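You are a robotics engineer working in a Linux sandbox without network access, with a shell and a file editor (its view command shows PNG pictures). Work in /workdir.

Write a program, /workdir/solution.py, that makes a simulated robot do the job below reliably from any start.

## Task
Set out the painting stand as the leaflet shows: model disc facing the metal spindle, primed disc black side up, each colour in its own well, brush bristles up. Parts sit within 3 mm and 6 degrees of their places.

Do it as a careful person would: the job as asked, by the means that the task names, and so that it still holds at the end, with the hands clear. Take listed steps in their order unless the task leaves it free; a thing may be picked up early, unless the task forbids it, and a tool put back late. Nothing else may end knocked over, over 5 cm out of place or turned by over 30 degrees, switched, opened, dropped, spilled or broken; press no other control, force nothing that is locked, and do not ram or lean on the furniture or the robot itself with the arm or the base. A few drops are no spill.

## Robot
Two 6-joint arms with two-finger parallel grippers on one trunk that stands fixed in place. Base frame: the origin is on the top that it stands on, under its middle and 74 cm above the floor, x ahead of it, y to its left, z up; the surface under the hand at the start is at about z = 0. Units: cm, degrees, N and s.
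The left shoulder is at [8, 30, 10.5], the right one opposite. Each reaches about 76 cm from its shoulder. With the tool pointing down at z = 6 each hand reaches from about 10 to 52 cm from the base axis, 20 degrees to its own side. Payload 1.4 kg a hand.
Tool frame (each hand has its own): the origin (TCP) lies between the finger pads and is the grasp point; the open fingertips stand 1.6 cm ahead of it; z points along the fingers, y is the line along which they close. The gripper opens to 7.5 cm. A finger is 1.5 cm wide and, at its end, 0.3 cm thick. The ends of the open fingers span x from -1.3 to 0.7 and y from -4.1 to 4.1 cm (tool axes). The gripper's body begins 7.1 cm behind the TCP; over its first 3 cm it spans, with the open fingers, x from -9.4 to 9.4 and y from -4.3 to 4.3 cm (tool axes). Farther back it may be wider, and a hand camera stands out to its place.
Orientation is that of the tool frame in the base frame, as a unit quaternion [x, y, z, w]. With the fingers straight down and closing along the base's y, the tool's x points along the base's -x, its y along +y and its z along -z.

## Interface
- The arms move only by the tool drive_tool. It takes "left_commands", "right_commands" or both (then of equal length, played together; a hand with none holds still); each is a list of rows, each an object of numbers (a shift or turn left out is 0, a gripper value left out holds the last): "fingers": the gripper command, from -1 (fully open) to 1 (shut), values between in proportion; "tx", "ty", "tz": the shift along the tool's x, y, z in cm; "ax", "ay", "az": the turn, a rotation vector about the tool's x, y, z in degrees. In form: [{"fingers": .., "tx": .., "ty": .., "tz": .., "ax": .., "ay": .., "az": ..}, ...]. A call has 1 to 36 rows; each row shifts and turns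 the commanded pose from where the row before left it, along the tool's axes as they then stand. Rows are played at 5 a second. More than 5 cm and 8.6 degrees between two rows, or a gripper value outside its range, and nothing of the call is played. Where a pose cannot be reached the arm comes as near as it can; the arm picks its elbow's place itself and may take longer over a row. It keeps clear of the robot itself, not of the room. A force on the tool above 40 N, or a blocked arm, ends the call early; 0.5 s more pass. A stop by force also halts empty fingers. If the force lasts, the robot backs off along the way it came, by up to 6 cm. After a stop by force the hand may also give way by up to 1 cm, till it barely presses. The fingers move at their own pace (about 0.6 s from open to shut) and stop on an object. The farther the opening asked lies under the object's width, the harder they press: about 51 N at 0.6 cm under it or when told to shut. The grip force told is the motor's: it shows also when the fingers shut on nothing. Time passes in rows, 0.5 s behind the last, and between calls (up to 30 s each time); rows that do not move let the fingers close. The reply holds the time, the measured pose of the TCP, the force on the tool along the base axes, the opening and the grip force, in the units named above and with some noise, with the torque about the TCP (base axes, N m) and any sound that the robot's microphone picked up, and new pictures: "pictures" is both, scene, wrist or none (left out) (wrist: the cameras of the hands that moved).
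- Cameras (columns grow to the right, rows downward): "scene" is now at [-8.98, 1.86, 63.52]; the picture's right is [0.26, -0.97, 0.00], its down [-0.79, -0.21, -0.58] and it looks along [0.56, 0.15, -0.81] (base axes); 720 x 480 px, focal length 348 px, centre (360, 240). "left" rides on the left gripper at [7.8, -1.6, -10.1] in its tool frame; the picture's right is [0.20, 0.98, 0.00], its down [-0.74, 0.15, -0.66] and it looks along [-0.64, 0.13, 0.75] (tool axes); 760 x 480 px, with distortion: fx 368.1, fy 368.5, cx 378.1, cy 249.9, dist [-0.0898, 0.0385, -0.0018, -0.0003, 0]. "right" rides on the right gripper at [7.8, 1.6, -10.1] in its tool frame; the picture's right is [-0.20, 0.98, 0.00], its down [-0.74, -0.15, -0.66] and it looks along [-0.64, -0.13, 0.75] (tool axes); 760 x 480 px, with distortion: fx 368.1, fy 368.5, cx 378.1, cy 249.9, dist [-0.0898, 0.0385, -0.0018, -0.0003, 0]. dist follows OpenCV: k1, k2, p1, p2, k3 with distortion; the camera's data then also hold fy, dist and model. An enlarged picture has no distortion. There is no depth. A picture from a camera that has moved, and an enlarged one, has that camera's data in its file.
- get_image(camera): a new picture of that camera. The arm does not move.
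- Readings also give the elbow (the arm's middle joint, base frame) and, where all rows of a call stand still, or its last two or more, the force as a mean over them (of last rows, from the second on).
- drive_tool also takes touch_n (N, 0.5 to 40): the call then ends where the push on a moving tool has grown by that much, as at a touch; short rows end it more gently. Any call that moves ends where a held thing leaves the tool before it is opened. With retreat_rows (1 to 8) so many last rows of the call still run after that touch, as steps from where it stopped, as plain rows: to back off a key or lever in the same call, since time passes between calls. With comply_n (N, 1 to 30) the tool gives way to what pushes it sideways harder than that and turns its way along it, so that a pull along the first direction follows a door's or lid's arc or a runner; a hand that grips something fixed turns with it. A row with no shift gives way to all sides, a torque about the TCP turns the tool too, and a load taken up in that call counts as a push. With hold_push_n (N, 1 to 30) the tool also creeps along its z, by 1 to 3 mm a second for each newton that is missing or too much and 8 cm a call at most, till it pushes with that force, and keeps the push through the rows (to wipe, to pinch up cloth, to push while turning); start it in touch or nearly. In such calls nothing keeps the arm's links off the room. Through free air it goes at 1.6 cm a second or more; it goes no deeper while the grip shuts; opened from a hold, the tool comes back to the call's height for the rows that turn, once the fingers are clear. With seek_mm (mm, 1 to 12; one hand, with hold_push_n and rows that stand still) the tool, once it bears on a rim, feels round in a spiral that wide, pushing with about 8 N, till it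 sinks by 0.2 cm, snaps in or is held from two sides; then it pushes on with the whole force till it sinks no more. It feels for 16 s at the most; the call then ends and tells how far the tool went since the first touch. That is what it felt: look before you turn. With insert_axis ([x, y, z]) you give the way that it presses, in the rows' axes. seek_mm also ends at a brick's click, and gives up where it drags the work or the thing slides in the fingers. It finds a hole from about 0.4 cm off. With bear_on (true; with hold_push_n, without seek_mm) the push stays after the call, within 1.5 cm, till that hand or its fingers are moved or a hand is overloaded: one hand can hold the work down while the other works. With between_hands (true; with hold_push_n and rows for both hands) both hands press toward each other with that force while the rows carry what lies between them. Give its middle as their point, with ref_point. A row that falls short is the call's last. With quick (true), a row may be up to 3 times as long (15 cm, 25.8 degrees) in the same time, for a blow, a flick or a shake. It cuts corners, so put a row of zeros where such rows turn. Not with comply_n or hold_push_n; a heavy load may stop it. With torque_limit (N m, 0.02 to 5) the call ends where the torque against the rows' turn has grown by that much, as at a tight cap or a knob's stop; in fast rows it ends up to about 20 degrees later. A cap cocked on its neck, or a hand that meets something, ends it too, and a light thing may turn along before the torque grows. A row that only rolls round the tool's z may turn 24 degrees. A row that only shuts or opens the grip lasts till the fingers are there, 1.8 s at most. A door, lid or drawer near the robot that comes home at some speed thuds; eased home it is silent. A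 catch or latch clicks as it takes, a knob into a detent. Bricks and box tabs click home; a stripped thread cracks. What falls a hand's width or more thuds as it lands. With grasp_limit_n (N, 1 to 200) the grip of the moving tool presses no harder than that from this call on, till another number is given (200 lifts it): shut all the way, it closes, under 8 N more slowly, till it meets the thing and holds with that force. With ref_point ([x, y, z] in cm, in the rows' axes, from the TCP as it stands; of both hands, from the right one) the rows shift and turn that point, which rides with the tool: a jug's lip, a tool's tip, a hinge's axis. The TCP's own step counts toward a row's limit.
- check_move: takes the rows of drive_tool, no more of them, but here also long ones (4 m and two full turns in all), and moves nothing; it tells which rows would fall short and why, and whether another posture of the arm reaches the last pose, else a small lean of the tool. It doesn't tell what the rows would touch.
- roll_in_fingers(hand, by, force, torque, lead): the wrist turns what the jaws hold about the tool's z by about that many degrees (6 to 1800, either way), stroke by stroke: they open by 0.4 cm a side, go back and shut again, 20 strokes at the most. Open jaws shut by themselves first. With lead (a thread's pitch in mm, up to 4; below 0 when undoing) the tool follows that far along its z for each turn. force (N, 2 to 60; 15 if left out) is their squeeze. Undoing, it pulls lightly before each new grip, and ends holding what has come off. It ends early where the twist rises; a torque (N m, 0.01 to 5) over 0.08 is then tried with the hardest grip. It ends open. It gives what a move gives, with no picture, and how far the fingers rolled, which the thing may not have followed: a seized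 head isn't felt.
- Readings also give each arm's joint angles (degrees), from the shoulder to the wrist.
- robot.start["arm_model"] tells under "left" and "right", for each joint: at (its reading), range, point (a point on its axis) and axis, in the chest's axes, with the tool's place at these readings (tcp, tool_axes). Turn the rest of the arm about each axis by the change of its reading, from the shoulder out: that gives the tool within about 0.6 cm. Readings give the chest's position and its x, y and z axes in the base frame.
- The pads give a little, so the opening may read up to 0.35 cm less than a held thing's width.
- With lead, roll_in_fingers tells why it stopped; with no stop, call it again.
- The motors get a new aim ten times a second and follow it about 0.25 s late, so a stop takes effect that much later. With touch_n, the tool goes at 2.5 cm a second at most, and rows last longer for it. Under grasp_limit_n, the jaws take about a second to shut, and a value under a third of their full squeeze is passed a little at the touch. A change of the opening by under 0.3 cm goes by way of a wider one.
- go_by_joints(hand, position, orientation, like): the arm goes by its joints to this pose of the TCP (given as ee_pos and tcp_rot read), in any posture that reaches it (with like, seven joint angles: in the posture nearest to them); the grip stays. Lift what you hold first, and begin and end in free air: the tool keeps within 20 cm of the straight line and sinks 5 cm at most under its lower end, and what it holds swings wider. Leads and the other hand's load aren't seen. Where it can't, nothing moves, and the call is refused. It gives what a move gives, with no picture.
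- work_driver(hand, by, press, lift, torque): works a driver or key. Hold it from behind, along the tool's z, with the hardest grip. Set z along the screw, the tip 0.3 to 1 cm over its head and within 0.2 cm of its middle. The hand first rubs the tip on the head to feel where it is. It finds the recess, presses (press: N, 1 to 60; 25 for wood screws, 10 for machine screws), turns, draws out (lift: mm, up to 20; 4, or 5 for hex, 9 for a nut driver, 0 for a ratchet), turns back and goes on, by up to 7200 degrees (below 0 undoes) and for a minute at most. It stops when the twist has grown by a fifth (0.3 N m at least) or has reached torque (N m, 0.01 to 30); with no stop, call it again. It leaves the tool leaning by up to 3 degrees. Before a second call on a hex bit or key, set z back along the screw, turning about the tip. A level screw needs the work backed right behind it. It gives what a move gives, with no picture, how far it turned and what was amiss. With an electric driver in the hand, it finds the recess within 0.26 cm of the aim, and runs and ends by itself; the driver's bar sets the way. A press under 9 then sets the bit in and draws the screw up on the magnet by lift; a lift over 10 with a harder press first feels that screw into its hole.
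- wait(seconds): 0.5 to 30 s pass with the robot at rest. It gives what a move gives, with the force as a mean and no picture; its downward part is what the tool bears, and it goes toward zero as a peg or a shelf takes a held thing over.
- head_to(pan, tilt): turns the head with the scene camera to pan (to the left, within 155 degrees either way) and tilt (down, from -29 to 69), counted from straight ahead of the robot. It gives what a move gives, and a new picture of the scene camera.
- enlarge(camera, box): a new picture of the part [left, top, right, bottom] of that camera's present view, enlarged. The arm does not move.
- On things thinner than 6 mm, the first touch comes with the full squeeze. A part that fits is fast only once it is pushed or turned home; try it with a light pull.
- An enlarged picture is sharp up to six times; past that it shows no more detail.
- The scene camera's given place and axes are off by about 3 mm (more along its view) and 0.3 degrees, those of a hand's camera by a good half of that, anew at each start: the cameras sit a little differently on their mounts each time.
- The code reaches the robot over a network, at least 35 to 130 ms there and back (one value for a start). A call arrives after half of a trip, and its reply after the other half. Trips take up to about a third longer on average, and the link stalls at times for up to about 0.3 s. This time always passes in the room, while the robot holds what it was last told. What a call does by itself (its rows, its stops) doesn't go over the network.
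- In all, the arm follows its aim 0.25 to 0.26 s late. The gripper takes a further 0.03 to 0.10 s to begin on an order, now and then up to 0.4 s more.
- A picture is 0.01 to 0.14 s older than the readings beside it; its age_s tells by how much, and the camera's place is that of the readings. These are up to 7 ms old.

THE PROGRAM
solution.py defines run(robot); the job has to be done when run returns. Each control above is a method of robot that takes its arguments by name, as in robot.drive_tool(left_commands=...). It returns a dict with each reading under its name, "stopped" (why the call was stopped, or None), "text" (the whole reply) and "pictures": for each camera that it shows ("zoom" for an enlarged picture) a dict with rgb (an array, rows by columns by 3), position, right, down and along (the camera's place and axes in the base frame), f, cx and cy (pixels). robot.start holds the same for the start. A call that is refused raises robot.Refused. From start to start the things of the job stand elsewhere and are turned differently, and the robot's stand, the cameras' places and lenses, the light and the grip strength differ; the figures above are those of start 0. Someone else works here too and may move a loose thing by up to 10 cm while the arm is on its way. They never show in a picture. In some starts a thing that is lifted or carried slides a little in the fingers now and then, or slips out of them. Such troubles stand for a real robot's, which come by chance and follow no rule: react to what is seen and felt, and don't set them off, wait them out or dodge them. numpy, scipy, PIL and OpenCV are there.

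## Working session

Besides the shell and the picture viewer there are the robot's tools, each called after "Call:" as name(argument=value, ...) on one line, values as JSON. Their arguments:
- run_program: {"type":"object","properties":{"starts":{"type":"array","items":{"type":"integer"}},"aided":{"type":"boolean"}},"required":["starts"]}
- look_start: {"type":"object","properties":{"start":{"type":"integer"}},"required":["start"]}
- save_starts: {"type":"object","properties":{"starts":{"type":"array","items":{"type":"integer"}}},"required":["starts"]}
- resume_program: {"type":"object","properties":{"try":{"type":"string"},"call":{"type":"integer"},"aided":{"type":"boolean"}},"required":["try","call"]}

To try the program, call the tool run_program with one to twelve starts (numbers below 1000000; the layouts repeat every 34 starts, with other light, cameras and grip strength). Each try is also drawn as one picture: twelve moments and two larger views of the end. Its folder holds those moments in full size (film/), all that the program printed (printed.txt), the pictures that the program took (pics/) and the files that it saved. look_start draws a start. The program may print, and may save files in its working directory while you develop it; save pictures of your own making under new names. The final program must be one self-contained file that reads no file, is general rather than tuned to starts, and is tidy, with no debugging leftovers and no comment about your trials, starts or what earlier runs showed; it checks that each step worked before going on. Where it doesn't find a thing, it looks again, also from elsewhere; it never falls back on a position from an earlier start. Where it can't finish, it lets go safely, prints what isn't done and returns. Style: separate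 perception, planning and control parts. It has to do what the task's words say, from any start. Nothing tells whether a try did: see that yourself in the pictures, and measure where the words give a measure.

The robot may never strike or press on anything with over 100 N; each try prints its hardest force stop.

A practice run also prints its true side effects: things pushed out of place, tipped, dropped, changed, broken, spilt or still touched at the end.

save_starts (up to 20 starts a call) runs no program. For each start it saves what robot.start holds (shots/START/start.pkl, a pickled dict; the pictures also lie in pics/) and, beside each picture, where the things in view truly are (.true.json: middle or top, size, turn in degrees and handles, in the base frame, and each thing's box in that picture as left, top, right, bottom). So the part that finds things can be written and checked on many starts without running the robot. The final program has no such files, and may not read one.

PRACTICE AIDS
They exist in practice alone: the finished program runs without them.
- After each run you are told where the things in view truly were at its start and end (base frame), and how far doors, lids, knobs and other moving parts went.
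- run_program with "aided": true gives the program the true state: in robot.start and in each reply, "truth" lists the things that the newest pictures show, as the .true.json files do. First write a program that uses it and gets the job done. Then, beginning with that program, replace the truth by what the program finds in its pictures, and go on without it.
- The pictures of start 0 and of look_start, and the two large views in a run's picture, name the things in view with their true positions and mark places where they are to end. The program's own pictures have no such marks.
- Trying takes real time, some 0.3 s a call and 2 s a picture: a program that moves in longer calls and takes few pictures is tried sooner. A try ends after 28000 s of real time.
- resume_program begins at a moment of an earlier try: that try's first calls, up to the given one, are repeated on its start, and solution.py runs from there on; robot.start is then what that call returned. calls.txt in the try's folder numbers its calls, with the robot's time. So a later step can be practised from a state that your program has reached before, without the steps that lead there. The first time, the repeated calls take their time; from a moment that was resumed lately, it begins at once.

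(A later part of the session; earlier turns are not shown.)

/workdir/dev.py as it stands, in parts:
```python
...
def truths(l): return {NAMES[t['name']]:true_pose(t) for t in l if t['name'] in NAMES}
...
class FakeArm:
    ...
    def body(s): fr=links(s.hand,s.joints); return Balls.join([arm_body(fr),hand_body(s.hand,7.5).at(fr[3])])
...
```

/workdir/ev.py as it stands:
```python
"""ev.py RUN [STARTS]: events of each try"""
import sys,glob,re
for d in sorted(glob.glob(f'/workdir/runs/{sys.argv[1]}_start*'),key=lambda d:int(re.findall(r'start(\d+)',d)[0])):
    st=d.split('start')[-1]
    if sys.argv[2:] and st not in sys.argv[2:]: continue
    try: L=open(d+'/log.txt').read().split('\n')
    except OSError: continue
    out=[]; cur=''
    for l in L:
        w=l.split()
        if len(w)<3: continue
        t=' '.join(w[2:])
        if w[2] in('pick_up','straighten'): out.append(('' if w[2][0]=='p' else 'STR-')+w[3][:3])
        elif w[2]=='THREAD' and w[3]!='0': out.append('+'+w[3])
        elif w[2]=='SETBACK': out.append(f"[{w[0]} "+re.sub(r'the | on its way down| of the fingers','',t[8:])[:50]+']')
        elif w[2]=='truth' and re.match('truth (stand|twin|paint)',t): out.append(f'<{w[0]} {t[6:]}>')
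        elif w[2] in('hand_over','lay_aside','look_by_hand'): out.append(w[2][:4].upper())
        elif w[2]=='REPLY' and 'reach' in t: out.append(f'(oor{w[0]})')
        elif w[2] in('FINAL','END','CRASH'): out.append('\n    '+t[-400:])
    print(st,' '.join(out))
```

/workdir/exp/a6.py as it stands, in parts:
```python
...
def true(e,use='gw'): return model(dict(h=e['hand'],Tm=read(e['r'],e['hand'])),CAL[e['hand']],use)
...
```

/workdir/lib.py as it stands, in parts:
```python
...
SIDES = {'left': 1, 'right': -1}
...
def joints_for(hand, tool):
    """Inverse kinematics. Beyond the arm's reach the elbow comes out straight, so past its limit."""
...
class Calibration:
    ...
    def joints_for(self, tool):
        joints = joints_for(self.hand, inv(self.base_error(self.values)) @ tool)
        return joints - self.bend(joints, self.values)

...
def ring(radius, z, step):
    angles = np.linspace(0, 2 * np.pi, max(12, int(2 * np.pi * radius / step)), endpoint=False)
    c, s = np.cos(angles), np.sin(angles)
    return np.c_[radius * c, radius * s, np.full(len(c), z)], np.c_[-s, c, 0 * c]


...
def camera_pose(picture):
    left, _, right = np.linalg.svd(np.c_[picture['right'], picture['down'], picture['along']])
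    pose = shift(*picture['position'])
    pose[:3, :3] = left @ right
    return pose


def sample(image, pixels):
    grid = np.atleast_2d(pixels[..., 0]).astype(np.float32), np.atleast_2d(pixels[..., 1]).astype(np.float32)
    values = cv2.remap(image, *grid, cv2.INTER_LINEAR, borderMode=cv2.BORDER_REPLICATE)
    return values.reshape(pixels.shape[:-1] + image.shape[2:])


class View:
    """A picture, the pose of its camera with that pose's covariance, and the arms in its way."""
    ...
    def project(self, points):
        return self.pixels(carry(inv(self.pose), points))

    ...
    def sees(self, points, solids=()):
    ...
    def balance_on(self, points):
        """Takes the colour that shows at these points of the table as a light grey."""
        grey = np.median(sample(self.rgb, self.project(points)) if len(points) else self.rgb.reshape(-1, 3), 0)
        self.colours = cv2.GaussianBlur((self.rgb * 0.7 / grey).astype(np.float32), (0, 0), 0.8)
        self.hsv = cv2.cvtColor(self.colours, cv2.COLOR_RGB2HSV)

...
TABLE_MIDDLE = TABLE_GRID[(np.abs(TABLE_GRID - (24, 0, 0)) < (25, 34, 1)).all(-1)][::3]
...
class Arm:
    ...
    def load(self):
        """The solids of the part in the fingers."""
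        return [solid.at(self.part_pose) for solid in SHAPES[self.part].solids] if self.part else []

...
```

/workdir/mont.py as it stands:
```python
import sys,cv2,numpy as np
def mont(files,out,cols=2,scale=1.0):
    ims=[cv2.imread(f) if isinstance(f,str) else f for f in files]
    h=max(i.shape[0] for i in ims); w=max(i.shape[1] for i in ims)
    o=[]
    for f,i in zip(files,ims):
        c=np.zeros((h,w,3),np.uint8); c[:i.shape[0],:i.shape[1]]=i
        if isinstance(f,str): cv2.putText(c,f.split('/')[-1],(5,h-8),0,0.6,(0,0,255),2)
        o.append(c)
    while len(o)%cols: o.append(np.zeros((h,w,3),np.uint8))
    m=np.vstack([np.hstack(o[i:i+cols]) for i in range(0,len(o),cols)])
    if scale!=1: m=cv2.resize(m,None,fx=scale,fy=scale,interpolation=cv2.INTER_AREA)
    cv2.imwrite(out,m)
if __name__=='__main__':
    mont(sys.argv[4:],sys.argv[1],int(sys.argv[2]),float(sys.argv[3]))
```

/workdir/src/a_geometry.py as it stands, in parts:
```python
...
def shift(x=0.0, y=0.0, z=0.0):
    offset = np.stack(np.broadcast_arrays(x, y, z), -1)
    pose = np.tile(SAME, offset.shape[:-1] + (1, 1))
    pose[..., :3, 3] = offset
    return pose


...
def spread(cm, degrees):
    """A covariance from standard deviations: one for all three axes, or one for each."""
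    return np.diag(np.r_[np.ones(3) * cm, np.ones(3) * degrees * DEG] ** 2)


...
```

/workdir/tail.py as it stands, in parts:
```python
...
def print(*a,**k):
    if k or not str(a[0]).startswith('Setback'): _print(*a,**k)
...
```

Call:
run_program(starts=[103,105,118,122,134,110,111,112,113,114], aided=true)

```text
start 103: the program ran to its end; ended at 522 s after 314 calls; force stops 0; side effects: none; picture: runs/014_start103/film.png
truly, at the start (base frame, cm): painting stand middle [31.8, 16.9, 4.9], turned -90.0 degrees; model flower disc middle [35.7, 43.9, 7.0], turned -88.0 degrees; primed black disc middle [28.7, 43.6, 7.0], turned -88.0 degrees; white paint jar middle [40.0, -32.8, 2.0], turned 1.0 degrees; blue paint jar middle [26.9, -34.4, 2.3], turned -86.0 degrees; green paint jar middle [54.6, -11.9, 2.3], turned 33.0 degrees; violet paint jar middle [35.5, -8.2, 3.2], turned -130.0 degrees; red paint jar middle [25.1, -16.8, 3.2], turned 170.0 degrees; yellow paint jar middle [41.9, -20.6, 3.2], turned 69.0 degrees; blue flat brush middle [40.0, -13.5, 9.9], turned -87.0 degrees; paint jar board middle [32.3, -17.4, 1.8], turned -87.0 degrees; twin disc holder middle [32.0, 43.7, 1.6], turned -88.0 degrees; painting stand leaflet middle [61.1, 26.0, 13.3], turned -87.0 degrees; brush box middle [27.0, -62.3, 1.0], turned 1.0 degrees; red tub middle [24.6, -69.7, 1.8], turned -87.0 degrees
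truly, at the end (base frame, cm): painting stand middle [31.8, 16.9, 4.9], turned -90.0 degrees; model flower disc middle [39.2, 25.2, 6.9], turned -90.0 degrees; primed black disc middle [29.0, 24.8, 8.6], turned -45.0 degrees; white paint jar middle [38.2, 11.1, 3.7], turned -154.0 degrees; blue paint jar middle [38.2, 4.5, 3.7], turned 4.0 degrees; green paint jar middle [31.8, 11.2, 3.7], turned 78.0 degrees; violet paint jar middle [31.8, 4.5, 3.7], turned 125.0 degrees; red paint jar middle [25.4, 11.1, 3.7], turned 140.0 degrees; yellow paint jar middle [25.4, 4.6, 3.7], turned 69.0 degrees; blue flat brush middle [36.3, 16.5, 9.4], turned -98.0 degrees; painting stand leaflet middle [61.1, 26.0, 13.3], turned -87.0 degrees; paint jar board middle [32.3, -17.4, 1.8], turned -87.0 degrees; twin disc holder middle [32.0, 43.7, 1.6], turned -88.0 degrees
The stand is set out.

start 105: the program ran to its end; ended at 514 s after 295 calls; force stops 0; side effects: none; picture: runs/014_start105/film.png
truly, at the start (base frame, cm): painting stand middle [27.5, -1.7, 4.9], turned -179.0 degrees; model flower disc middle [34.8, 21.1, 7.0], turned -98.0 degrees; primed black disc middle [27.9, 22.1, 7.0], turned -98.0 degrees; white paint jar middle [44.9, -38.4, 2.7], turned 5.0 degrees; blue paint jar middle [58.7, -31.8, 2.3], turned 38.0 degrees; green paint jar middle [42.2, -45.0, 3.2], turned 53.0 degrees; violet paint jar middle [15.3, -45.8, 2.3], turned 171.0 degrees; red paint jar middle [35.4, -21.8, 2.0], turned 176.0 degrees; yellow paint jar middle [35.9, -45.9, 3.2], turned -99.0 degrees; blue flat brush middle [41.1, -32.8, 9.8], turned -89.0 degrees; twin disc holder middle [31.1, 21.6, 1.6], turned -98.0 degrees; paint jar board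 middle [32.6, -36.5, 1.8], turned -90.0 degrees; brush box middle [27.0, -82.3, 1.0], turned 1.0 degrees; painting stand leaflet middle [61.6, 0.1, 13.3], turned -86.0 degrees; red tub middle [24.6, -89.7, 1.8], turned -87.0 degrees
truly, at the end (base frame, cm): painting stand middle [27.5, -1.7, 4.9], turned -179.0 degrees; model flower disc middle [35.9, -9.0, 6.9], turned -179.0 degrees; primed black disc middle [35.3, 1.3, 8.6], turned 15.0 degrees; white paint jar middle [21.8, -8.1, 3.7], turned 68.0 degrees; blue paint jar middle [15.2, -8.2, 3.7], turned 99.0 degrees; green paint jar middle [21.7, -1.8, 3.7], turned 113.0 degrees; violet paint jar middle [15.1, -1.8, 3.7], turned -8.0 degrees; red paint jar middle [21.6, 4.7, 3.7], turned 76.0 degrees; yellow paint jar middle [15.0, 4.6, 3.7], turned 52.0 degrees; blue flat brush middle [27.1, -6.2, 9.4], turned 1.0 degrees; paint jar board middle [32.6, -36.5, 1.8], turned -90.0 degrees; twin disc holder middle [31.1, 21.6, 1.6], turned -99.0 degrees
The stand is set out.

start 118: the program ran to its end; ended at 611 s after 326 calls; force stops 0; side effects: none; picture: runs/014_start118/film.png
truly, at the start (base frame, cm): painting stand middle [27.3, 15.9, 4.9], turned 177.0 degrees; model flower disc middle [33.8, 38.4, 7.0], turned -95.0 degrees; primed black disc middle [26.9, 39.0, 7.0], turned -95.0 degrees; white paint jar middle [52.5, -21.4, 2.3], turned -130.0 degrees; blue paint jar middle [25.0, -17.5, 3.2], turned 9.0 degrees; green paint jar middle [9.3, -7.0, 2.3], turned -33.0 degrees; violet paint jar middle [41.7, -32.1, 2.0], turned 1.0 degrees; red paint jar middle [29.7, -30.9, 2.3], turned 2.0 degrees; yellow paint jar middle [15.4, -22.5, 2.3], turned 124.0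 degrees; blue flat brush middle [40.4, -12.9, 9.9], turned -90.0 degrees; twin disc holder middle [30.1, 38.7, 1.6], turned -95.0 degrees; paint jar board middle [32.6, -16.5, 1.8], turned -90.0 degrees; painting stand leaflet middle [57.7, 14.7, 13.3], turned -89.0 degrees; brush box middle [27.0, -62.3, 1.0], turned 1.0 degrees; red tub middle [24.6, -69.7, 1.8], turned -87.0 degrees
truly, at the end (base frame, cm): painting stand middle [27.3, 16.0, 4.9], turned 176.0 degrees; model flower disc middle [35.4, 8.0, 6.9], turned 176.0 degrees; primed black disc middle [35.2, 18.2, 8.6], turned 71.0 degrees; white paint jar middle [21.1, 10.0, 3.7], turned -73.0 degrees; blue paint jar middle [14.6, 10.4, 3.7], turned 36.0 degrees; green paint jar middle [21.5, 16.3, 3.7], turned -111.0 degrees; violet paint jar middle [14.9, 16.8, 3.7], turned -124.0 degrees; red paint jar middle [21.9, 22.7, 3.7], turned -2.0 degrees; yellow paint jar middle [15.4, 23.1, 3.7], turned 76.0 degrees; blue flat brush middle [26.6, 11.5, 9.4], turned -177.0 degrees; painting stand leaflet middle [57.7, 14.7, 13.3], turned -89.0 degrees; twin disc holder middle [30.2, 38.7, 1.6], turned -95.0 degrees; paint jar board middle [32.6, -16.5, 1.8], turned -90.0 degrees
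The stand is set out.

start 122: the program ran to its end; ended at 638 s after 372 calls; force stops 0; side effects: none; picture: runs/014_start122/film.png
truly, at the start (base frame, cm): painting stand middle [22.3, -16.0, 4.9], turned -90.0 degrees; model flower disc middle [24.3, 9.4, 7.0], turned -94.0 degrees; primed black disc middle [17.3, 9.9, 7.0], turned -94.0 degrees; white paint jar middle [15.9, -64.6, 2.3], turned -38.0 degrees; blue paint jar middle [47.9, -40.6, 2.3], turned -30.0 degrees; green paint jar middle [-0.8, -42.8, 2.3], turned -83.0 degrees; violet paint jar middle [18.3, -46.5, 3.2], turned -34.0 degrees; red paint jar middle [0.2, -52.1, 2.3], turned 144.0 degrees; yellow paint jar middle [1.4, -9.7, 2.3], turned 85.0 degrees; blue flat brush middle [30.4, -42.9, 9.9], turned -90.0 degrees; paint jar board middle [22.6, -46.5, 1.8], turned -90.0 degrees; twin disc holder middle [20.6, 9.6, 1.6], turned -94.0 degrees; painting stand leaflet middle [47.5, -8.8, 13.3], turned -96.0 degrees; brush box middle [17.0, -92.3, 1.0], turned 1.0 degrees
truly, at the end (base frame, cm): painting stand middle [22.3, -16.0, 4.9], turned -90.0 degrees; model flower disc middle [29.7, -7.7, 6.9], turned -90.0 degrees; primed black disc middle [19.5, -8.2, 8.6], turned -16.0 degrees; white paint jar middle [28.7, -21.8, 3.7], turned -8.0 degrees; blue paint jar middle [28.8, -28.4, 3.7], turned -180.0 degrees; green paint jar middle [22.2, -21.9, 3.7], turned 7.0 degrees; violet paint jar middle [22.3, -28.4, 3.7], turned 11.0 degrees; red paint jar middle [15.8, -21.8, 3.7], turned -141.0 degrees; yellow paint jar middle [15.9, -28.3, 3.7], turned -141.0 degrees; blue flat brush middle [26.8, -16.3, 9.4], turned 89.0 degrees; painting stand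 leaflet middle [47.5, -8.8, 13.3], turned -96.0 degrees
The stand is set out.

start 134: the program ran to its end; ended at 588 s after 352 calls; force stops 0; side effects: none; picture: runs/014_start134/film.png
truly, at the start (base frame, cm): painting stand middle [27.3, -12.1, 4.9], turned 179.0 degrees; model flower disc middle [34.2, 13.1, 7.0], turned -93.0 degrees; primed black disc middle [27.2, 13.4, 7.0], turned -93.0 degrees; white paint jar middle [32.9, -49.8, 3.2], turned -120.0 degrees; blue paint jar middle [41.3, -61.9, 2.0], turned -5.0 degrees; green paint jar middle [22.8, -36.3, 3.2], turned -29.0 degrees; violet paint jar middle [40.8, -36.1, 3.2], turned 159.0 degrees; red paint jar middle [31.0, -56.7, 3.2], turned -7.0 degrees; yellow paint jar middle [14.8, -53.7, 2.3], turned 93.0 degrees; blue flat brush middle [40.4, -42.9, 9.9], turned -90.0 degrees; twin disc holder middle [30.4, 13.3, 1.6], turned -93.0 degrees; paint jar board middle [32.6, -46.5, 1.8], turned -90.0 degrees; brush box middle [27.0, -92.3, 1.0], turned 1.0 degrees; red tub middle [24.6, -99.7, 1.8], turned -87.0 degrees
truly, at the end (base frame, cm): painting stand middle [27.3, -12.1, 4.9], turned 179.0 degrees; model flower disc middle [35.5, -19.6, 6.9], turned 179.0 degrees; primed black disc middle [35.2, -9.5, 8.6], turned -18.0 degrees; white paint jar middle [21.4, -18.4, 3.7], turned 14.0 degrees; blue paint jar middle [14.8, -18.3, 3.7], turned -173.0 degrees; green paint jar middle [21.5, -12.0, 3.7], turned 0.0 degrees; violet paint jar middle [14.8, -11.9, 3.7], turned -142.0 degrees; red paint jar middle [21.6, -5.5, 3.7], turned 96.0 degrees; yellow paint jar middle [15.0, -5.5, 3.7], turned -163.0 degrees; blue flat brush middle [26.8, -16.5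, 9.4], turned -1.0 degrees; painting stand leaflet middle [59.5, -18.8, 13.3], turned -82.0 degrees; twin disc holder middle [30.4, 13.3, 1.6], turned -93.0 degrees; paint jar board middle [32.6, -46.5, 1.8], turned -90.0 degrees
The stand is set out.

start 110: the program ran to its end; ended at 547 s after 323 calls; force stops 0; side effects: none; picture: runs/014_start110/film.png
truly, at the start (base frame, cm): painting stand middle [32.3, 14.0, 4.9], turned -90.0 degrees; model flower disc middle [33.9, 43.7, 7.0], turned -86.0 degrees; primed black disc middle [26.9, 43.3, 7.0], turned -86.0 degrees; white paint jar middle [15.0, -5.3, 2.3], turned 76.0 degrees; blue paint jar middle [15.9, -23.0, 2.3], turned 95.0 degrees; green paint jar middle [54.2, -20.6, 2.3], turned -18.0 degrees; violet paint jar middle [39.0, -22.8, 3.2], turned 54.0 degrees; red paint jar middle [14.9, -15.8, 2.3], turned -178.0 degrees; yellow paint jar middle [32.8, -12.9, 3.2], turned -172.0 degrees; blue flat brush middle [40.4, -12.9, 9.9], turned -90.0 degrees; paint jar board middle [32.6, -16.5, 1.8], turned -90.0 degrees; twin disc holder middle [30.2, 43.5, 1.6], turned -86.0 degrees; painting stand leaflet middle [60.9, 12.2, 13.3], turned -90.0 degrees; brush box middle [27.0, -62.3, 1.0], turned 1.0 degrees; red tub middle [24.6, -69.7, 1.8], turned -87.0 degrees
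truly, at the end (base frame, cm): painting stand middle [32.3, 14.0, 4.9], turned -90.0 degrees; model flower disc middle [39.7, 22.3, 6.9], turned -90.0 degrees; primed black disc middle [29.6, 21.8, 8.6], turned -30.0 degrees; white paint jar middle [38.7, 8.3, 3.7], turned 136.0 degrees; blue paint jar middle [38.8, 1.6, 3.7], turned 65.0 degrees; green paint jar middle [32.4, 8.2, 3.7], turned -18.0 degrees; violet paint jar middle [32.3, 1.6, 3.7], turned 39.0 degrees; red paint jar middle [25.8, 8.3, 3.7], turned 32.0 degrees; yellow paint jar middle [25.9, 1.5, 3.7], turned 52.0 degrees; blue flat brush middle [36.9, 13.6, 9.4], turned -90.0 degrees; twin disc holder middle [30.2, 43.5, 1.6], turned -86.0 degrees; painting stand leaflet middle [60.9, 12.2, 13.3], turned -90.0 degrees; paint jar board middle [32.6, -16.5, 1.8], turned -90.0 degrees
The stand is set out.

start 111: the program ran to its end; ended at 543 s after 317 calls; force stops 0; side effects: none; picture: runs/014_start111/film.png
truly, at the start (base frame, cm): painting stand middle [32.0, 12.6, 4.9], turned -87.0 degrees; model flower disc middle [34.5, 41.2, 7.0], turned -85.0 degrees; primed black disc middle [27.6, 40.6, 7.0], turned -85.0 degrees; white paint jar middle [10.1, -10.3, 2.3], turned -71.0 degrees; blue paint jar middle [39.8, -34.1, 2.3], turned -91.0 degrees; green paint jar middle [32.7, -19.7, 3.2], turned -173.0 degrees; violet paint jar middle [45.1, -18.9, 2.7], turned -99.0 degrees; red paint jar middle [15.9, 7.7, 2.3], turned -155.0 degrees; yellow paint jar middle [16.3, -0.8, 2.3], turned -7.0 degrees; blue flat brush middle [40.4, -12.9, 9.9], turned -90.0 degrees; twin disc holder middle [30.8, 40.9, 1.6], turned -85.0 degrees; paint jar board middle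 [32.6, -16.5, 1.8], turned -90.0 degrees; painting stand leaflet middle [58.7, 12.8, 13.3], turned -97.0 degrees; brush box middle [27.0, -62.3, 1.0], turned 1.0 degrees
truly, at the end (base frame, cm): painting stand middle [32.0, 12.6, 4.9], turned -87.0 degrees; model flower disc middle [39.1, 21.3, 6.9], turned -87.0 degrees; primed black disc middle [28.8, 20.2, 8.6], turned -43.0 degrees; white paint jar middle [38.7, 7.2, 3.7], turned 172.0 degrees; blue paint jar middle [39.0, 0.5, 3.7], turned -13.0 degrees; green paint jar middle [32.3, 6.9, 3.7], turned -170.0 degrees; violet paint jar middle [32.6, 0.2, 3.7], turned -94.0 degrees; red paint jar middle [26.0, 6.5, 3.7], turned -77.0 degrees; yellow paint jar middle [26.3, -0.1, 3.7], turned -49.0 degrees; blue flat brush middle [36.5, 12.4, 9.4], turned -93.0 degrees; twin disc holder middle [30.8, 40.9, 1.6], turned -85.0 degrees; painting stand leaflet middle [58.7, 12.8, 13.3], turned -97.0 degrees; paint jar board middle [32.6, -16.5, 1.8], turned -90.0 degrees
The stand is set out.

start 112: the program ran to its end; ended at 586 s after 371 calls; force stops 0; side effects: none; picture: runs/014_start112/film.png
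truly, at the start (base frame, cm): painting stand middle [32.6, 14.3, 4.9], turned -89.0 degrees; model flower disc middle [34.4, 38.8, 7.0], turned -88.0 degrees; primed black disc middle [27.4, 38.6, 7.0], turned -88.0 degrees; white paint jar middle [16.8, -26.3, 2.3], turned -6.0 degrees; blue paint jar middle [31.8, -11.8, 3.2], turned 80.0 degrees; green paint jar middle [18.6, 4.7, 2.3], turned 88.0 degrees; violet paint jar middle [37.2, -20.8, 3.2], turned -34.0 degrees; red paint jar middle [11.2, -9.6, 2.3], turned 75.0 degrees; yellow paint jar middle [59.0, -15.7, 2.3], turned -169.0 degrees; blue flat brush middle [40.4, -12.9, 9.9], turned -90.0 degrees; twin disc holder middle [30.6, 38.7, 1.6], turned -88.0 degrees; paint jar board middle [32.6, -16.5, 1.8], turned -90.0 degrees; painting stand leaflet middle [57.3, 21.4, 13.3], turned -82.0 degrees; brush box middle [27.0, -62.3, 1.0], turned 1.0 degrees; red tub middle [24.6, -69.7, 1.8], turned -87.0 degrees
truly, at the end (base frame, cm): painting stand middle [32.6, 14.3, 4.9], turned -89.0 degrees; model flower disc middle [39.9, 22.6, 6.9], turned -89.0 degrees; primed black disc middle [29.6, 22.0, 8.6], turned -45.0 degrees; white paint jar middle [39.1, 8.5, 3.7], turned -21.0 degrees; blue paint jar middle [39.1, 2.0, 3.7], turned 51.0 degrees; green paint jar middle [32.7, 8.4, 3.7], turned 88.0 degrees; violet paint jar middle [32.6, 1.9, 3.7], turned 101.0 degrees; red paint jar middle [26.3, 8.4, 3.7], turned 151.0 degrees; yellow paint jar middle [26.2, 1.8, 3.7], turned -152.0 degrees; blue flat brush middle [37.1, 14.0, 9.4], turned -95.0 degrees; painting stand leaflet middle [57.3, 21.4, 13.3], turned -82.0 degrees; twin disc holder middle [30.6, 38.7, 1.6], turned -88.0 degrees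; paint jar board middle [32.6, -16.5, 1.8], turned -90.0 degrees
The stand is set out.

start 113: the program ran to its end; ended at 537 s after 312 calls; force stops 0; side effects: none; picture: runs/014_start113/film.png
truly, at the start (base frame, cm): painting stand middle [25.5, 19.4, 4.9], turned -89.0 degrees; model flower disc middle [35.2, 44.5, 7.0], turned -111.0 degrees; white paint jar middle [14.9, -3.2, 2.3], turned 36.0 degrees; blue paint jar middle [6.8, -14.8, 2.3], turned -11.0 degrees; green paint jar middle [21.5, -26.5, 2.3], turned -64.0 degrees; violet paint jar middle [39.3, -12.4, 3.2], turned 65.0 degrees; red paint jar middle [17.3, -14.9, 2.3], turned 157.0 degrees; yellow paint jar middle [31.3, -17.0, 3.2], turned 71.0 degrees; blue flat brush middle [40.4, -7.9, 9.9], turned -90.0 degrees; twin disc holder middle [31.7, 45.8, 1.6], turned -111.0 degrees; painting stand leaflet middle [58.6, 20.2, 13.3], turned -87.0 degrees; paint jar board middle [32.6, -11.5, 1.8], turned -90.0 degrees; brush box middle [27.0, -57.3, 1.0], turned 1.0 degrees; red tub middle [24.6, -64.7, 1.8], turned -87.0 degrees
truly, at the end (base frame, cm): painting stand middle [25.5, 19.4, 4.9], turned -89.0 degrees; model flower disc middle [32.9, 27.8, 6.9], turned -89.0 degrees; primed black disc middle [22.6, 27.2, 8.6], turned -42.0 degrees; white paint jar middle [32.0, 13.7, 3.7], turned 81.0 degrees; blue paint jar middle [32.1, 7.1, 3.7], turned 65.0 degrees; green paint jar middle [25.5, 13.6, 3.7], turned -169.0 degrees; violet paint jar middle [25.6, 7.0, 3.7], turned 50.0 degrees; red paint jar middle [19.2, 13.4, 3.7], turned -158.0 degrees; yellow paint jar middle [19.3, 6.9, 3.7], turned 116.0 degrees; blue flat brush middle [30.0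, 19.0, 9.4], turned -89.0 degrees; painting stand leaflet middle [58.6, 20.2, 13.3], turned -87.0 degrees; twin disc holder middle [31.7, 45.8, 1.6], turned -111.0 degrees
The stand is set out.

start 114: the program ran to its end; ended at 532 s after 318 calls; force stops 0; side effects: none; picture: runs/014_start114/film.png
truly, at the start (base frame, cm): painting stand middle [26.0, 9.8, 4.9], turned -83.0 degrees; model flower disc middle [30.2, 37.4, 7.0], turned -98.0 degrees; primed black disc middle [23.3, 38.4, 7.0], turned -98.0 degrees; white paint jar middle [34.9, -26.2, 3.2], turned 125.0 degrees; blue paint jar middle [42.5, -38.7, 2.3], turned -177.0 degrees; green paint jar middle [53.3, -15.4, 2.3], turned -24.0 degrees; violet paint jar middle [34.8, -13.1, 3.2], turned 0.0 degrees; red paint jar middle [20.9, -38.0, 2.3], turned -3.0 degrees; yellow paint jar middle [6.4, -12.8, 2.3], turned -15.0 degrees; blue flat brush middle [35.4, -17.9, 9.9], turned -90.0 degrees; painting stand leaflet middle [51.2, 16.2, 13.3], turned -92.0 degrees; twin disc holder middle [26.5, 38.0, 1.6], turned -98.0 degrees; paint jar board middle [27.6, -21.5, 1.8], turned -90.0 degrees; brush box middle [22.0, -67.3, 1.0], turned 1.0 degrees
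truly, at the end (base frame, cm): painting stand middle [26.0, 9.8, 4.9], turned -83.0 degrees; model flower disc middle [32.2, 18.9, 6.9], turned -83.0 degrees; primed black disc middle [22.2, 17.2, 8.6], turned -23.0 degrees; white paint jar middle [33.1, 4.8, 3.7], turned -59.0 degrees; blue paint jar middle [33.9, -1.7, 3.7], turned -95.0 degrees; green paint jar middle [26.7, 4.1, 3.7], turned 28.0 degrees; violet paint jar middle [27.5, -2.6, 3.7], turned -83.0 degrees; red paint jar middle [20.3, 3.2, 3.7], turned 49.0 degrees; yellow paint jar middle [21.2, -3.4, 3.7], turned -22.0 degrees; blue flat brush middle [30.6, 9.8, 9.4], turned -88.0 degrees; painting stand leaflet middle [51.2, 16.2, 13.3], turned -92.0 degrees; paint jar board middle [27.6, -21.5, 1.8], turned -90.0 degrees; twin disc holder middle [26.5, 38.0, 1.6], turned -98.0 degrees
The stand is set out.
```

```bash
cd /workdir && python3 ev.py 014
```

```text
103 mod pri HAND whi blu gre vio red yel bru STR-bru 
    FINAL mod 0.10/90 pri 0.11/0 whi 0.03/0 blu 0.03/0 gre 0.10/0 vio 0.03/0 red 0.03/0 yel 0.10/0 bru 0.05/0 spin -8.0 
    END real 887 cpu 73
105 mod pri whi blu gre vio red HAND yel bru 
    FINAL mod 0.14/90 pri 0.10/0 whi 0.11/0 blu 0.12/0 gre 0.03/0 vio 0.12/0 red 0.11/0 yel 0.12/0 bru 0.09/0 spin 180.0 
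    END real 846 cpu 76
110 mod pri HAND whi blu gre vio red red [240 red is not where it was] red yel bru 
    FINAL mod 0.10/90 pri 0.11/0 whi 0.10/0 blu 0.10/0 gre 0.10/0 vio 0.03/0 red 0.14/0 yel 0.10/0 bru 0.11/0 spin 0.0 
    END real 914 cpu 80
111 mod pri HAND +4 whi [128 white is not where it was] whi blu gre vio red yel bru 
    FINAL mod 0.17/90 pri 0.07/0 whi 0.06/0 blu 0.07/0 gre 0.10/0 vio 0.06/0 red 0.10/0 yel 0.05/0 bru 0.06/0 spin -6.0 
    END real 882 cpu 74
112 mod pri HAND +2 whi blu gre vio red yel bru STR-bru STR-bru STR-mod STR-mod 
    FINAL mod 0.23/90 pri 0.10/0 whi 0.12/0 blu 0.12/0 gre 0.11/0 vio 0.22/0 red 0.03/0 yel 0.22/0 bru 0.05/0 spin -6.0 
    END real 964 cpu 76
113 mod pri HAND whi blu gre vio red yel bru STR-bru 
    FINAL mod 0.20/90 pri 0.08/0 whi 0.03/0 blu 0.04/0 gre 0.11/0 vio 0.12/0 red 0.09/0 yel 0.04/0 bru 0.09/0 spin 0.0 
    END real 897 cpu 72
114 mod pri HAND whi [130 white is not where it was] whi blu gre vio red yel bru 
    FINAL mod 0.18/91 pri 0.09/0 whi 0.06/0 blu 0.05/0 gre 0.06/0 vio 0.10/0 red 0.09/0 yel 0.12/0 bru 0.18/2 spin -5.0 
    END real 884 cpu 78
118 mod pri +1 whi [113 white is not where it was] whi blu gre vio +1 red yel yel bru 
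    FINAL mod 0.24/90 pri 0.10/0 whi 0.05/0 blu 0.14/0 gre 0.11/0 vio 0.08/0 red 0.11/0 yel 0.15/0 bru 0.06/0 spin -353.0 
    END real 971 cpu 94
122 mod pri whi [132 white is not where it was] whi blu gre vio red yel [293 yellow is not where it was] yel bru STR-bru 
    FINAL mod 0.10/90 pri 0.05/0 whi 0.03/0 blu 0.10/0 gre 0.14/0 vio 0.03/0 red 0.10/0 yel 0.10/0 bru 0.11/0 spin 179.0 
    END real 1001 cpu 106
134 mod pri whi blu HAND gre vio red yel bru STR-mod STR-mod STR-mod STR-mod 
    FINAL mod 0.08/91 pri 0.10/0 whi 0.03/0 blu 0.04/0 gre 0.03/0 vio 0.11/0 red 0.10/0 yel 0.04/0 bru 0.11/0 spin -180.0 
    END real 958 cpu 81
```

View /workdir/runs/014_start110/film.png

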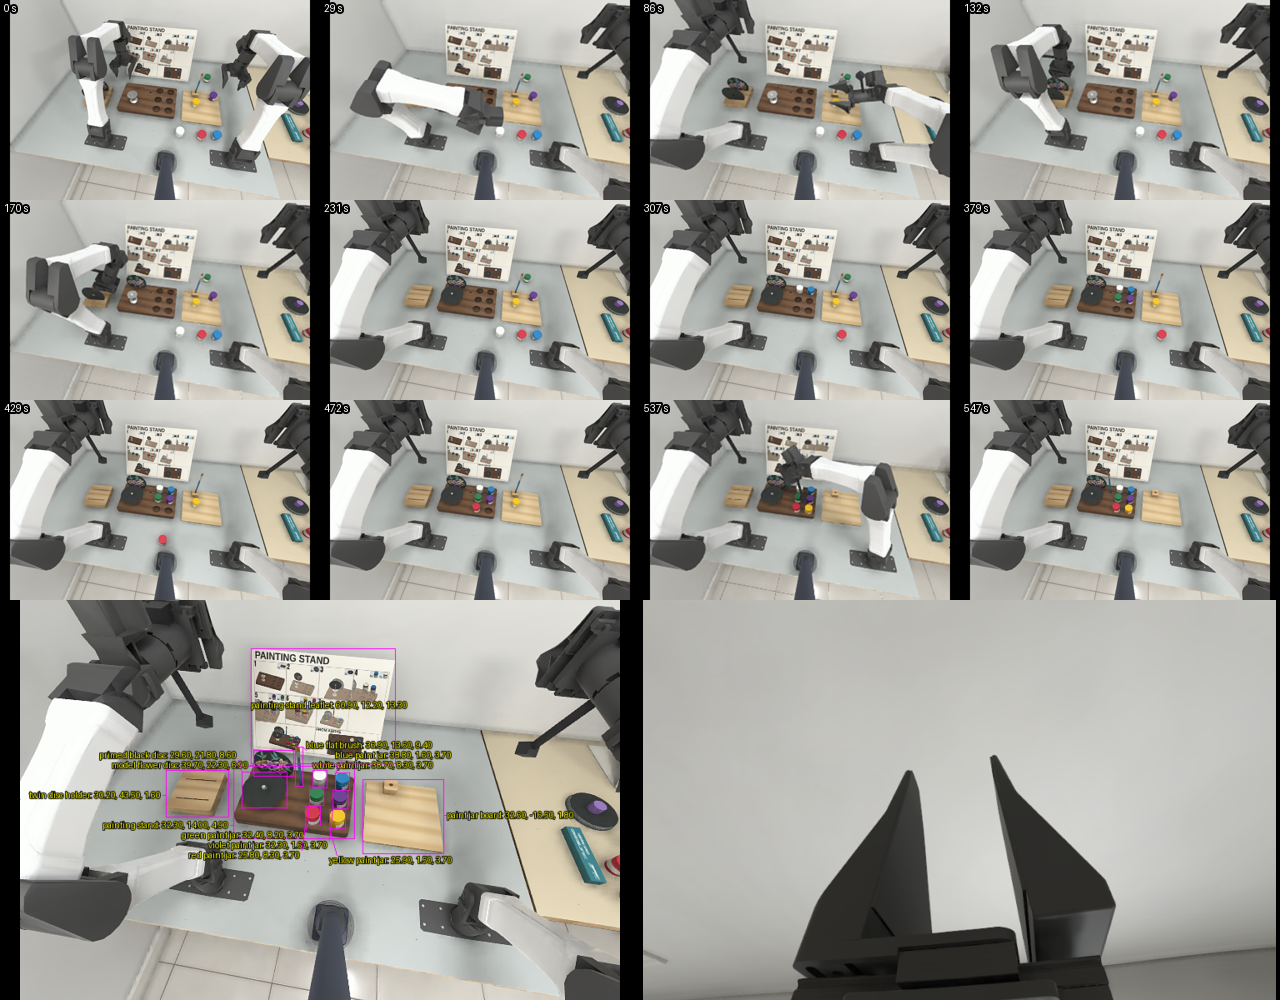

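```bash
cd /workdir && for s in 110 111 114 118 122; do echo == $s; grep -n "is not where" -B7 -A7 runs/014_start$s/log.txt | grep -v "follow\|survey\|grip" | cut -c1-130 | sed 's/^[0-9]*.//' ; done
```

```text
== 110
237  417  pick_up red ======== real 693
237  417   first_stop -> 2.2 left [14.38 6.72 2.58]
239  424      truth red [9.6, 2.4, 2.3] -163.0 0
240  424    loc193 jar hand q 0.03 sh 1.00 obj 0.20 0.2 cam 0.03 0.0
240  424    SETBACK the red is not where it was
243  429    loc194 jar head q 0.06 sh 1.00 obj 0.54 3.6 cam 0.00 0.0
244  429    loc195 jar head q 0.91 sh 1.00 obj 0.53 180.0 cam 0.00 0.0
244  429    loc196 jar head q 0.91 sh 1.00 obj 0.04 0.0 cam 0.00 0.0
244  429    loc197 jar head q 0.69 sh 1.00 obj 0.28 8.4 cam 0.00 0.0
244  429    loc198 jar head q 0.88 sh 1.00 obj 0.05 0.0 cam 0.00 0.0
244  429   find -> red [9.71 2.6 2.34] [-0. -0. 1.]
== 111
125  253  pick_up white ======== real 407
125  253   first_stop -> 2.5 left [9.67 -10.63 2.4]
127  263      truth white [8.5, -5.3, 2.3] -70.0 0
128  263    loc108 white hand q 0.05 sh 1.00 obj 0.23 0.0 cam 0.12 0.1
128  263    SETBACK the white is not where it was
131  269    loc109 white head q 0.04 sh 1.00 obj 1.13 8.2 cam 0.01 0.0
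132  269    loc110 white head q 0.92 sh 1.00 obj 0.71 0.0 cam 0.00 0.0
132  269    loc111 white head q 0.92 sh 1.00 obj 0.04 0.0 cam 0.00 0.0
132  269    loc112 white head q 0.64 sh 1.00 obj 0.09 0.2 cam 0.00 0.0
132  269    loc113 white head q 0.91 sh 1.00 obj 0.11 0.0 cam 0.00 0.0
132  269   find -> white [8.05 -5.6 2.4] [0. -0. 1.]
== 114
127  245  pick_up white ======== real 414
127  245   first_stop -> 2.9 right [34.94 -26.07 3.45]
129  254      truth white [29.8, -20.0, 3.2] 130.0 0
130  254    loc123 white hand q 0.11 sh 1.00 obj 0.38 0.1 cam 0.05 0.1
130  254    SETBACK the white is not where it was
133  258    loc124 white head q 0.06 sh 1.00 obj 0.85 7.2 cam 0.00 0.0
134  258    loc125 white head q 0.97 sh 1.00 obj 0.75 180.0 cam 0.00 0.0
134  258    loc126 white head q 0.97 sh 1.00 obj 0.05 0.0 cam 0.00 0.0
134  258    loc127 white head q 0.69 sh 1.00 obj 0.14 0.9 cam 0.00 0.0
134  258    loc128 white head q 0.96 sh 1.00 obj 0.13 0.0 cam 0.00 0.0
134  258   find -> white [29.97 -19.97 3.29] [-0. 0. 1.]
== 118
110  232  pick_up white ======== real 355
110  232   first_stop -> 2.6 right [52.12 -21.55 2.45]
112  241      truth white [46.8, -24.6, 2.3] -130.0 0
113  241    loc103 white hand q 0.11 sh 1.00 obj 0.32 0.1 cam 0.24 0.2
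113  241    SETBACK the white is not where it was
116  245    loc104 white head q 0.04 sh 1.00 obj 0.46 1.3 cam 0.00 0.0
117  245    loc105 white head q 0.89 sh 1.00 obj 1.61 144.1 cam 0.00 0.0
117  245    loc106 white head q 0.92 sh 1.00 obj 0.12 0.0 cam 0.00 0.0
117  245    loc107 white head q 0.66 sh 1.00 obj 0.18 6.0 cam 0.00 0.0
117  245    loc108 white head q 0.90 sh 1.00 obj 0.11 0.0 cam 0.00 0.0
117  245   find -> white [46.46 -24.87 2.36] [-0. 0. 1.]
== 122
129  239  pick_up white ======== real 385
129  239   first_stop -> 2.6 right [15.74 -62.49 2.56]
132  246    loc119 white hand q 0.41 sh 1.00 obj 1.50 0.1 cam 0.26 0.1
132  246    SETBACK the white is not where it was
135  251    loc120 white head q 0.00 sh 0.00 obj 0.00 0.0 cam 0.00 0.0
136  251    loc121 white head q 0.07 sh 0.69 obj 0.15 131.8 cam 0.00 0.0
137  251    loc122 white head q 0.23 sh 0.71 obj 0.92 160.7 cam 0.00 0.0
138  251    loc123 white head q 0.13 sh 0.81 obj 1.18 141.5 cam 0.00 0.0
139  251    loc124 white head q 0.17 sh 0.85 obj 0.86 117.7 cam 0.00 0.0
140  251    loc125 white head q 0.50 sh 0.59 obj 0.89 61.9 cam 0.00 0.0
-
289  481  pick_up yellow ======== real 792
289  481   first_stop -> 25.8 right [1.63 -9.43 2.36]
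292  499      truth yellow [8.3, -11.6, 2.3] 83.0 0
293  499    loc227 jar hand q 0.00 sh 1.00 obj 0.00 0.0 cam 0.00 0.0
293  499    SETBACK the yellow is not where it was
297  508    loc228 jar head q 0.05 sh 1.00 obj 0.72 2.6 cam 0.00 0.0
298  508    loc229 jar head q 0.91 sh 1.00 obj 0.93 180.0 cam 0.00 0.0
298  508    loc230 jar head q 0.92 sh 1.00 obj 0.06 0.0 cam 0.00 0.0
298  508    loc231 jar head q 0.64 sh 1.00 obj 0.15 0.7 cam 0.00 0.0
298  508    loc232 jar head q 0.88 sh 1.00 obj 0.10 0.0 cam 0.00 0.0
298  508   find -> yellow [8.53 -11.25 2.39] [0. 0. 1.]
```

```bash
cd /workdir && grep -n "white is not where" -A32 runs/014_start122/log.txt | cut -c1-130 | sed 's/^[0-9]*.//' | tail -26; grep -n "white" runs/014_start122/log.txt | head -8 | cut -c1-130; python3 locs.py 122 119 120 125
```

```text
140  251    loc125 white head q 0.50 sh 0.59 obj 0.89 61.9 cam 0.00 0.0
140  251    loc126 white head q 0.65 sh 0.60 obj 0.02 0.0 cam 0.00 0.0
140  251    loc127 white head q 0.49 sh 0.49 obj 0.37 0.1 cam 0.00 0.0
140  251    loc128 white head q 0.24 sh 0.46 obj 1.02 4.6 cam 0.00 0.0
140  251   find -> white None
140  251  survey -> missing ['white']
141  258   follow -> left 1 [-35 0 74 40 0 0] lag [0.03 0.06 0.23] 3.24
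143  258    loc129 white head q 0.00 sh 0.00 obj 0.00 0.0 cam 0.00 0.0
144  258    loc130 white head q 0.20 sh 0.80 obj 1.47 173.9 cam 0.00 0.0
145  258    loc131 white head q 0.06 sh 0.67 obj 1.19 73.7 cam 0.00 0.0
146  258    loc132 white head q 0.16 sh 0.89 obj 0.80 71.3 cam 0.00 0.0
147  258    loc133 white head q 0.31 sh 1.00 obj 1.11 139.8 cam 0.00 0.0
148  258    loc134 white head q 0.47 sh 0.48 obj 0.53 146.2 cam 0.00 0.0
148  258    loc135 white head q 0.55 sh 0.44 obj 0.46 0.2 cam 0.00 0.0
148  258    loc136 white head q 0.40 sh 0.59 obj 0.44 1.5 cam 0.00 0.0
148  258    loc137 white head q 0.21 sh 0.43 obj 0.88 0.0 cam 0.00 0.0
149  258    loc138 white head q 0.56 sh 0.59 obj 1.25 178.0 cam 0.00 0.0
149  258    loc139 white head q 0.61 sh 0.59 obj 0.05 0.2 cam 0.00 0.0
149  258    loc140 white head q 0.55 sh 0.71 obj 0.06 2.7 cam 0.00 0.0
149  258    loc141 white head q 0.30 sh 0.67 obj 0.45 13.9 cam 0.00 0.0
149  258   find -> white None
149  258  survey -> missing ['white']
150  265   follow -> left 1 [0 0 74 60 0 0] lag [0.03 -0.07 0.22] 3.24
151  268   follow -> right 1 [0 -1 76 60 0 0] lag [-0.19 0.16 0.14] 5.72
154  270    loc142 white head q 0.67 sh 1.00 obj 0.16 0.1 cam 0.00 0.0
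155  270    loc143 white head q 0.82 sh 1.00 obj 1.86 1.4 cam 0.00 0.0
30: 11   11    loc21 white head q 0.22 sh 1.00 obj 0.83 179.9 cam 0.00 0.0
31: 12   11    loc22 white head q 0.12 sh 1.00 obj 1.34 148.0 cam 0.00 0.0
32: 13   11    loc23 white head q 0.75 sh 1.00 obj 2.20 0.7 cam 0.00 0.0
33: 13   11    loc24 white head q 0.82 sh 1.00 obj 0.09 0.1 cam 0.00 0.0
34: 13   11    loc25 white head q 0.54 sh 1.00 obj 0.16 2.1 cam 0.00 0.0
35: 13   11    loc26 white head q 0.85 sh 1.00 obj 0.04 0.0 cam 0.00 0.0
36: 14   11    loc27 white head q 0.05 sh 0.61 obj 0.33 108.6 cam 0.00 0.0
37: 15   11    loc28 white head q 0.73 sh 1.00 obj 2.57 1.1 cam 0.00 0.0
```

View /workdir/v/m.png

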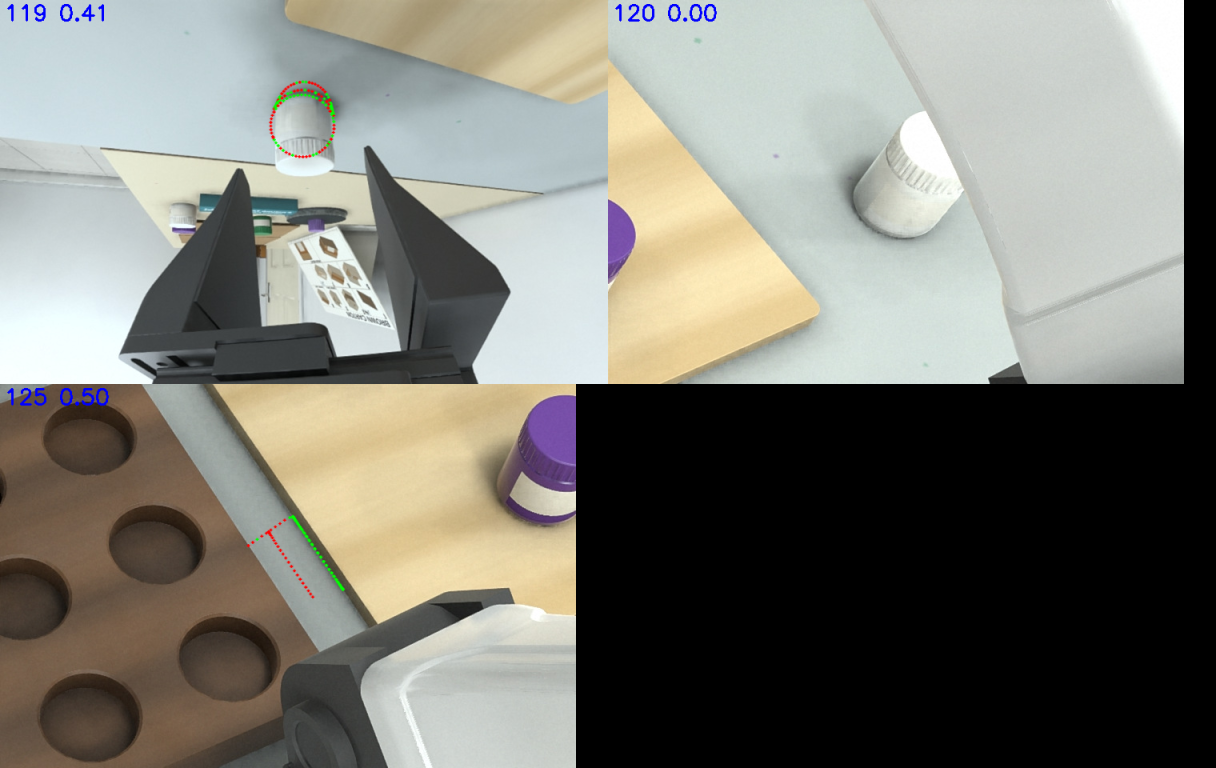

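```bash
cd /workdir && export OMP_NUM_THREADS=1 && grep -n "find -> \(white\|stand\|red\|blue\|board\)" runs/014_start122/log.txt | cut -c1-130 | head -12; grep -h "loc.* hand q" runs/01[34]_start*/log.txt | grep -v stand | awk '$7>0.68 && ($11>0.6 || $14>0.45) && $12<3' | sort -k11 -n -r | head -8; cat > a17.py <<'E'
from dev import *
for st in range(33):
    d=pickle.load(open(f'shots/{st}/start.pkl','rb')); p=d['pictures']['scene']
    T=truths(json.load(open(f'shots/{st}/pics/000_scene.true.json'))['things'])
    if 'white' not in T: continue
    cover=[FakeArm(h,joints_for(h,shift(*d[h+'_ee_pos'])@block_diag(Rotation.from_quat(d[h+'_tcp_rot']).as_matrix(),1))).body() for h in SIDES]
    v=View(p,camera_pose(p),spread(.1,.1),cover); v.balance_on(TABLE_MIDDLE[v.sees(TABLE_MIDDLE)])
    P=T['white'][:3,3]+ring(1.2,1.7,.3)[0]; h=sample(v.hsv,v.project(P)); Q=T['white'][:3,3]*(1,1,0)+ring(7,0,.3)[0]; g=sample(v.hsv,v.project(Q))
    print(st,f'{v.sees(P).mean():.1f} {T["white"][2,2]:.1f} V %.2f %.2f'%tuple(np.percentile(h[:,2],[50,80])),'tab %.2f'%np.percentile(sample(v.hsv,v.project(TABLE_MIDDLE[v.sees(TABLE_MIDDLE)]))[:,2],90),end=' | ')
E
python3 a17.py
```

```text
7:  4   11   find -> stand [22.61 -15.63 0.] [-0. -0. 1.]
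12:  5   11   find -> board [23.12 -46.17 -0.05] [0. -0. 1.]
44: 18   11   find -> white None
49: 19   11   find -> blue [48.29 -40.04 2.29] [-0. 0. 1.]
56: 20   11   find -> red None
75: 30   11   find -> white None
77: 30   11   find -> red None
86: 35   11   find -> white [15.74 -62.49 2.56] [-0.29 0.65 0.7]
88: 35   11   find -> red None
93: 37   37   find -> red None
107: 43   44   find -> red [0.75 -51.91 2.29] [-0. 0. 1.]
249:140  251   find -> white None
260  441     loc213 jar hand q 0.80 sh 0.92 obj 1.37 0.7 cam 0.01 0.0
260  441     loc209 jar hand q 0.80 sh 0.92 obj 1.31 0.5 cam 0.04 0.0
 97  198     loc103 disc hand q 0.94 sh 0.63 obj 1.27 0.6 cam 0.04 0.1
260  472     loc207 brush hand q 0.96 sh 0.65 obj 0.90 0.7 cam 0.01 0.0
 86  184     loc85 disc hand q 0.94 sh 0.63 obj 0.86 2.8 cam 0.02 0.0
303  538     loc254 brush hand q 0.89 sh 0.54 obj 0.78 0.1 cam 0.01 0.0
260  472     loc210 brush hand q 0.86 sh 0.67 obj 0.74 0.5 cam 0.07 0.1
 94  193     loc94 disc hand q 0.86 sh 0.65 obj 0.72 2.6 cam 0.04 0.0
0 1.0 1.0 V 1.23 1.24 tab 0.96 | 1 1.0 0.0 V 0.87 0.93 tab 0.93 | 2 1.0 1.0 V 1.21 1.21 tab 0.95 | 3 1.0 1.0 V 1.02 1.08 tab 0.91 | 4 1.0 1.0 V 1.17 1.18 tab 0.90 | 5 1.0 1.0 V 1.05 1.06 tab 0.93 | 6 1.0 1.0 V 0.95 0.96 tab 0.85 | 7 1.0 1.0 V 1.25 1.25 tab 0.97 | 8 1.0 1.0 V 1.26 1.27 tab 0.96 | 9 1.0 1.0 V 1.32 1.33 tab 0.99 | 10 1.0 1.0 V 1.19 1.22 tab 0.97 | 11 1.0 1.0 V 1.14 1.16 tab 0.92 | 12 1.0 1.0 V 1.03 1.04 tab 0.96 | 13 1.0 0.0 V 1.05 1.10 tab 0.86 | 14 1.0 1.0 V 0.89 1.07 tab 0.94 | 15 1.0 1.0 V 1.28 1.28 tab 1.01 | 16 1.0 1.0 V 1.11 1.14 tab 0.97 | 17 1.0 1.0 V 0.96 0.97 tab 0.95 | 18 1.0 0.0 V 1.10 1.14 tab 0.96 | 19 1.0 1.0 V 1.09 1.11 tab 0.87 | 20 0.0 1.0 V 0.97 1.16 tab 0.97 | 21 1.0 1.0 V 1.19 1.20 tab 0.90 | 22 1.0 1.0 V 0.99 1.02 tab 0.89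 | 23 1.0 1.0 V 1.20 1.21 tab 0.87 | 24 1.0 1.0 V 1.07 1.08 tab 0.94 | 25 1.0 1.0 V 0.96 0.98 tab 0.85 | 26 1.0 1.0 V 0.99 1.00 tab 0.90 | 27 1.0 1.0 V 1.08 1.08 tab 0.90 | 28 1.0 1.0 V 1.10 1.10 tab 0.88 | 29 1.0 1.0 V 0.86 0.88 tab 0.94 | 30 1.0 1.0 V 1.11 1.11 tab 0.93 | 31 1.0 1.0 V 1.12 1.12 tab 0.92 | 32 1.0 1.0 V 1.08 1.19 tab 0.84 | 
```

```bash
cd /workdir && export OMP_NUM_THREADS=1 && sed -n 76,86p runs/014_start122/log.txt | cut -c1-120; K=$(sed -n 82,85p runs/014_start122/log.txt | grep -o "loc[0-9]*" | cut -c4-); python3 locs.py 122 $K 23 26
```

```text
 30   11   find -> green None
 30   11   find -> red None
 30   11  survey -> missing ['white', 'green', 'red']
 32   11    loc59 white head q 0.21 sh 0.99 obj 1.76 143.4 cam 0.00 0.0
 33   11    loc60 white head q 0.08 sh 0.93 obj 2.32 85.1 cam 0.00 0.0
 34   11    loc61 white head q 0.05 sh 0.51 obj 0.89 145.0 cam 0.00 0.0
 35   11    loc62 white head q 0.69 sh 0.78 obj 1.01 152.9 cam 0.00 0.0
 35   11    loc63 white head q 0.73 sh 0.81 obj 0.16 3.4 cam 0.00 0.0
 35   11    loc64 white head q 0.67 sh 0.59 obj 0.15 1.0 cam 0.00 0.0
 35   11    loc65 white head q 0.70 sh 0.47 obj 1.66 0.5 cam 0.01 0.0
 35   11   find -> white [15.74 -62.49 2.56] [-0.29 0.65 0.7]
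```

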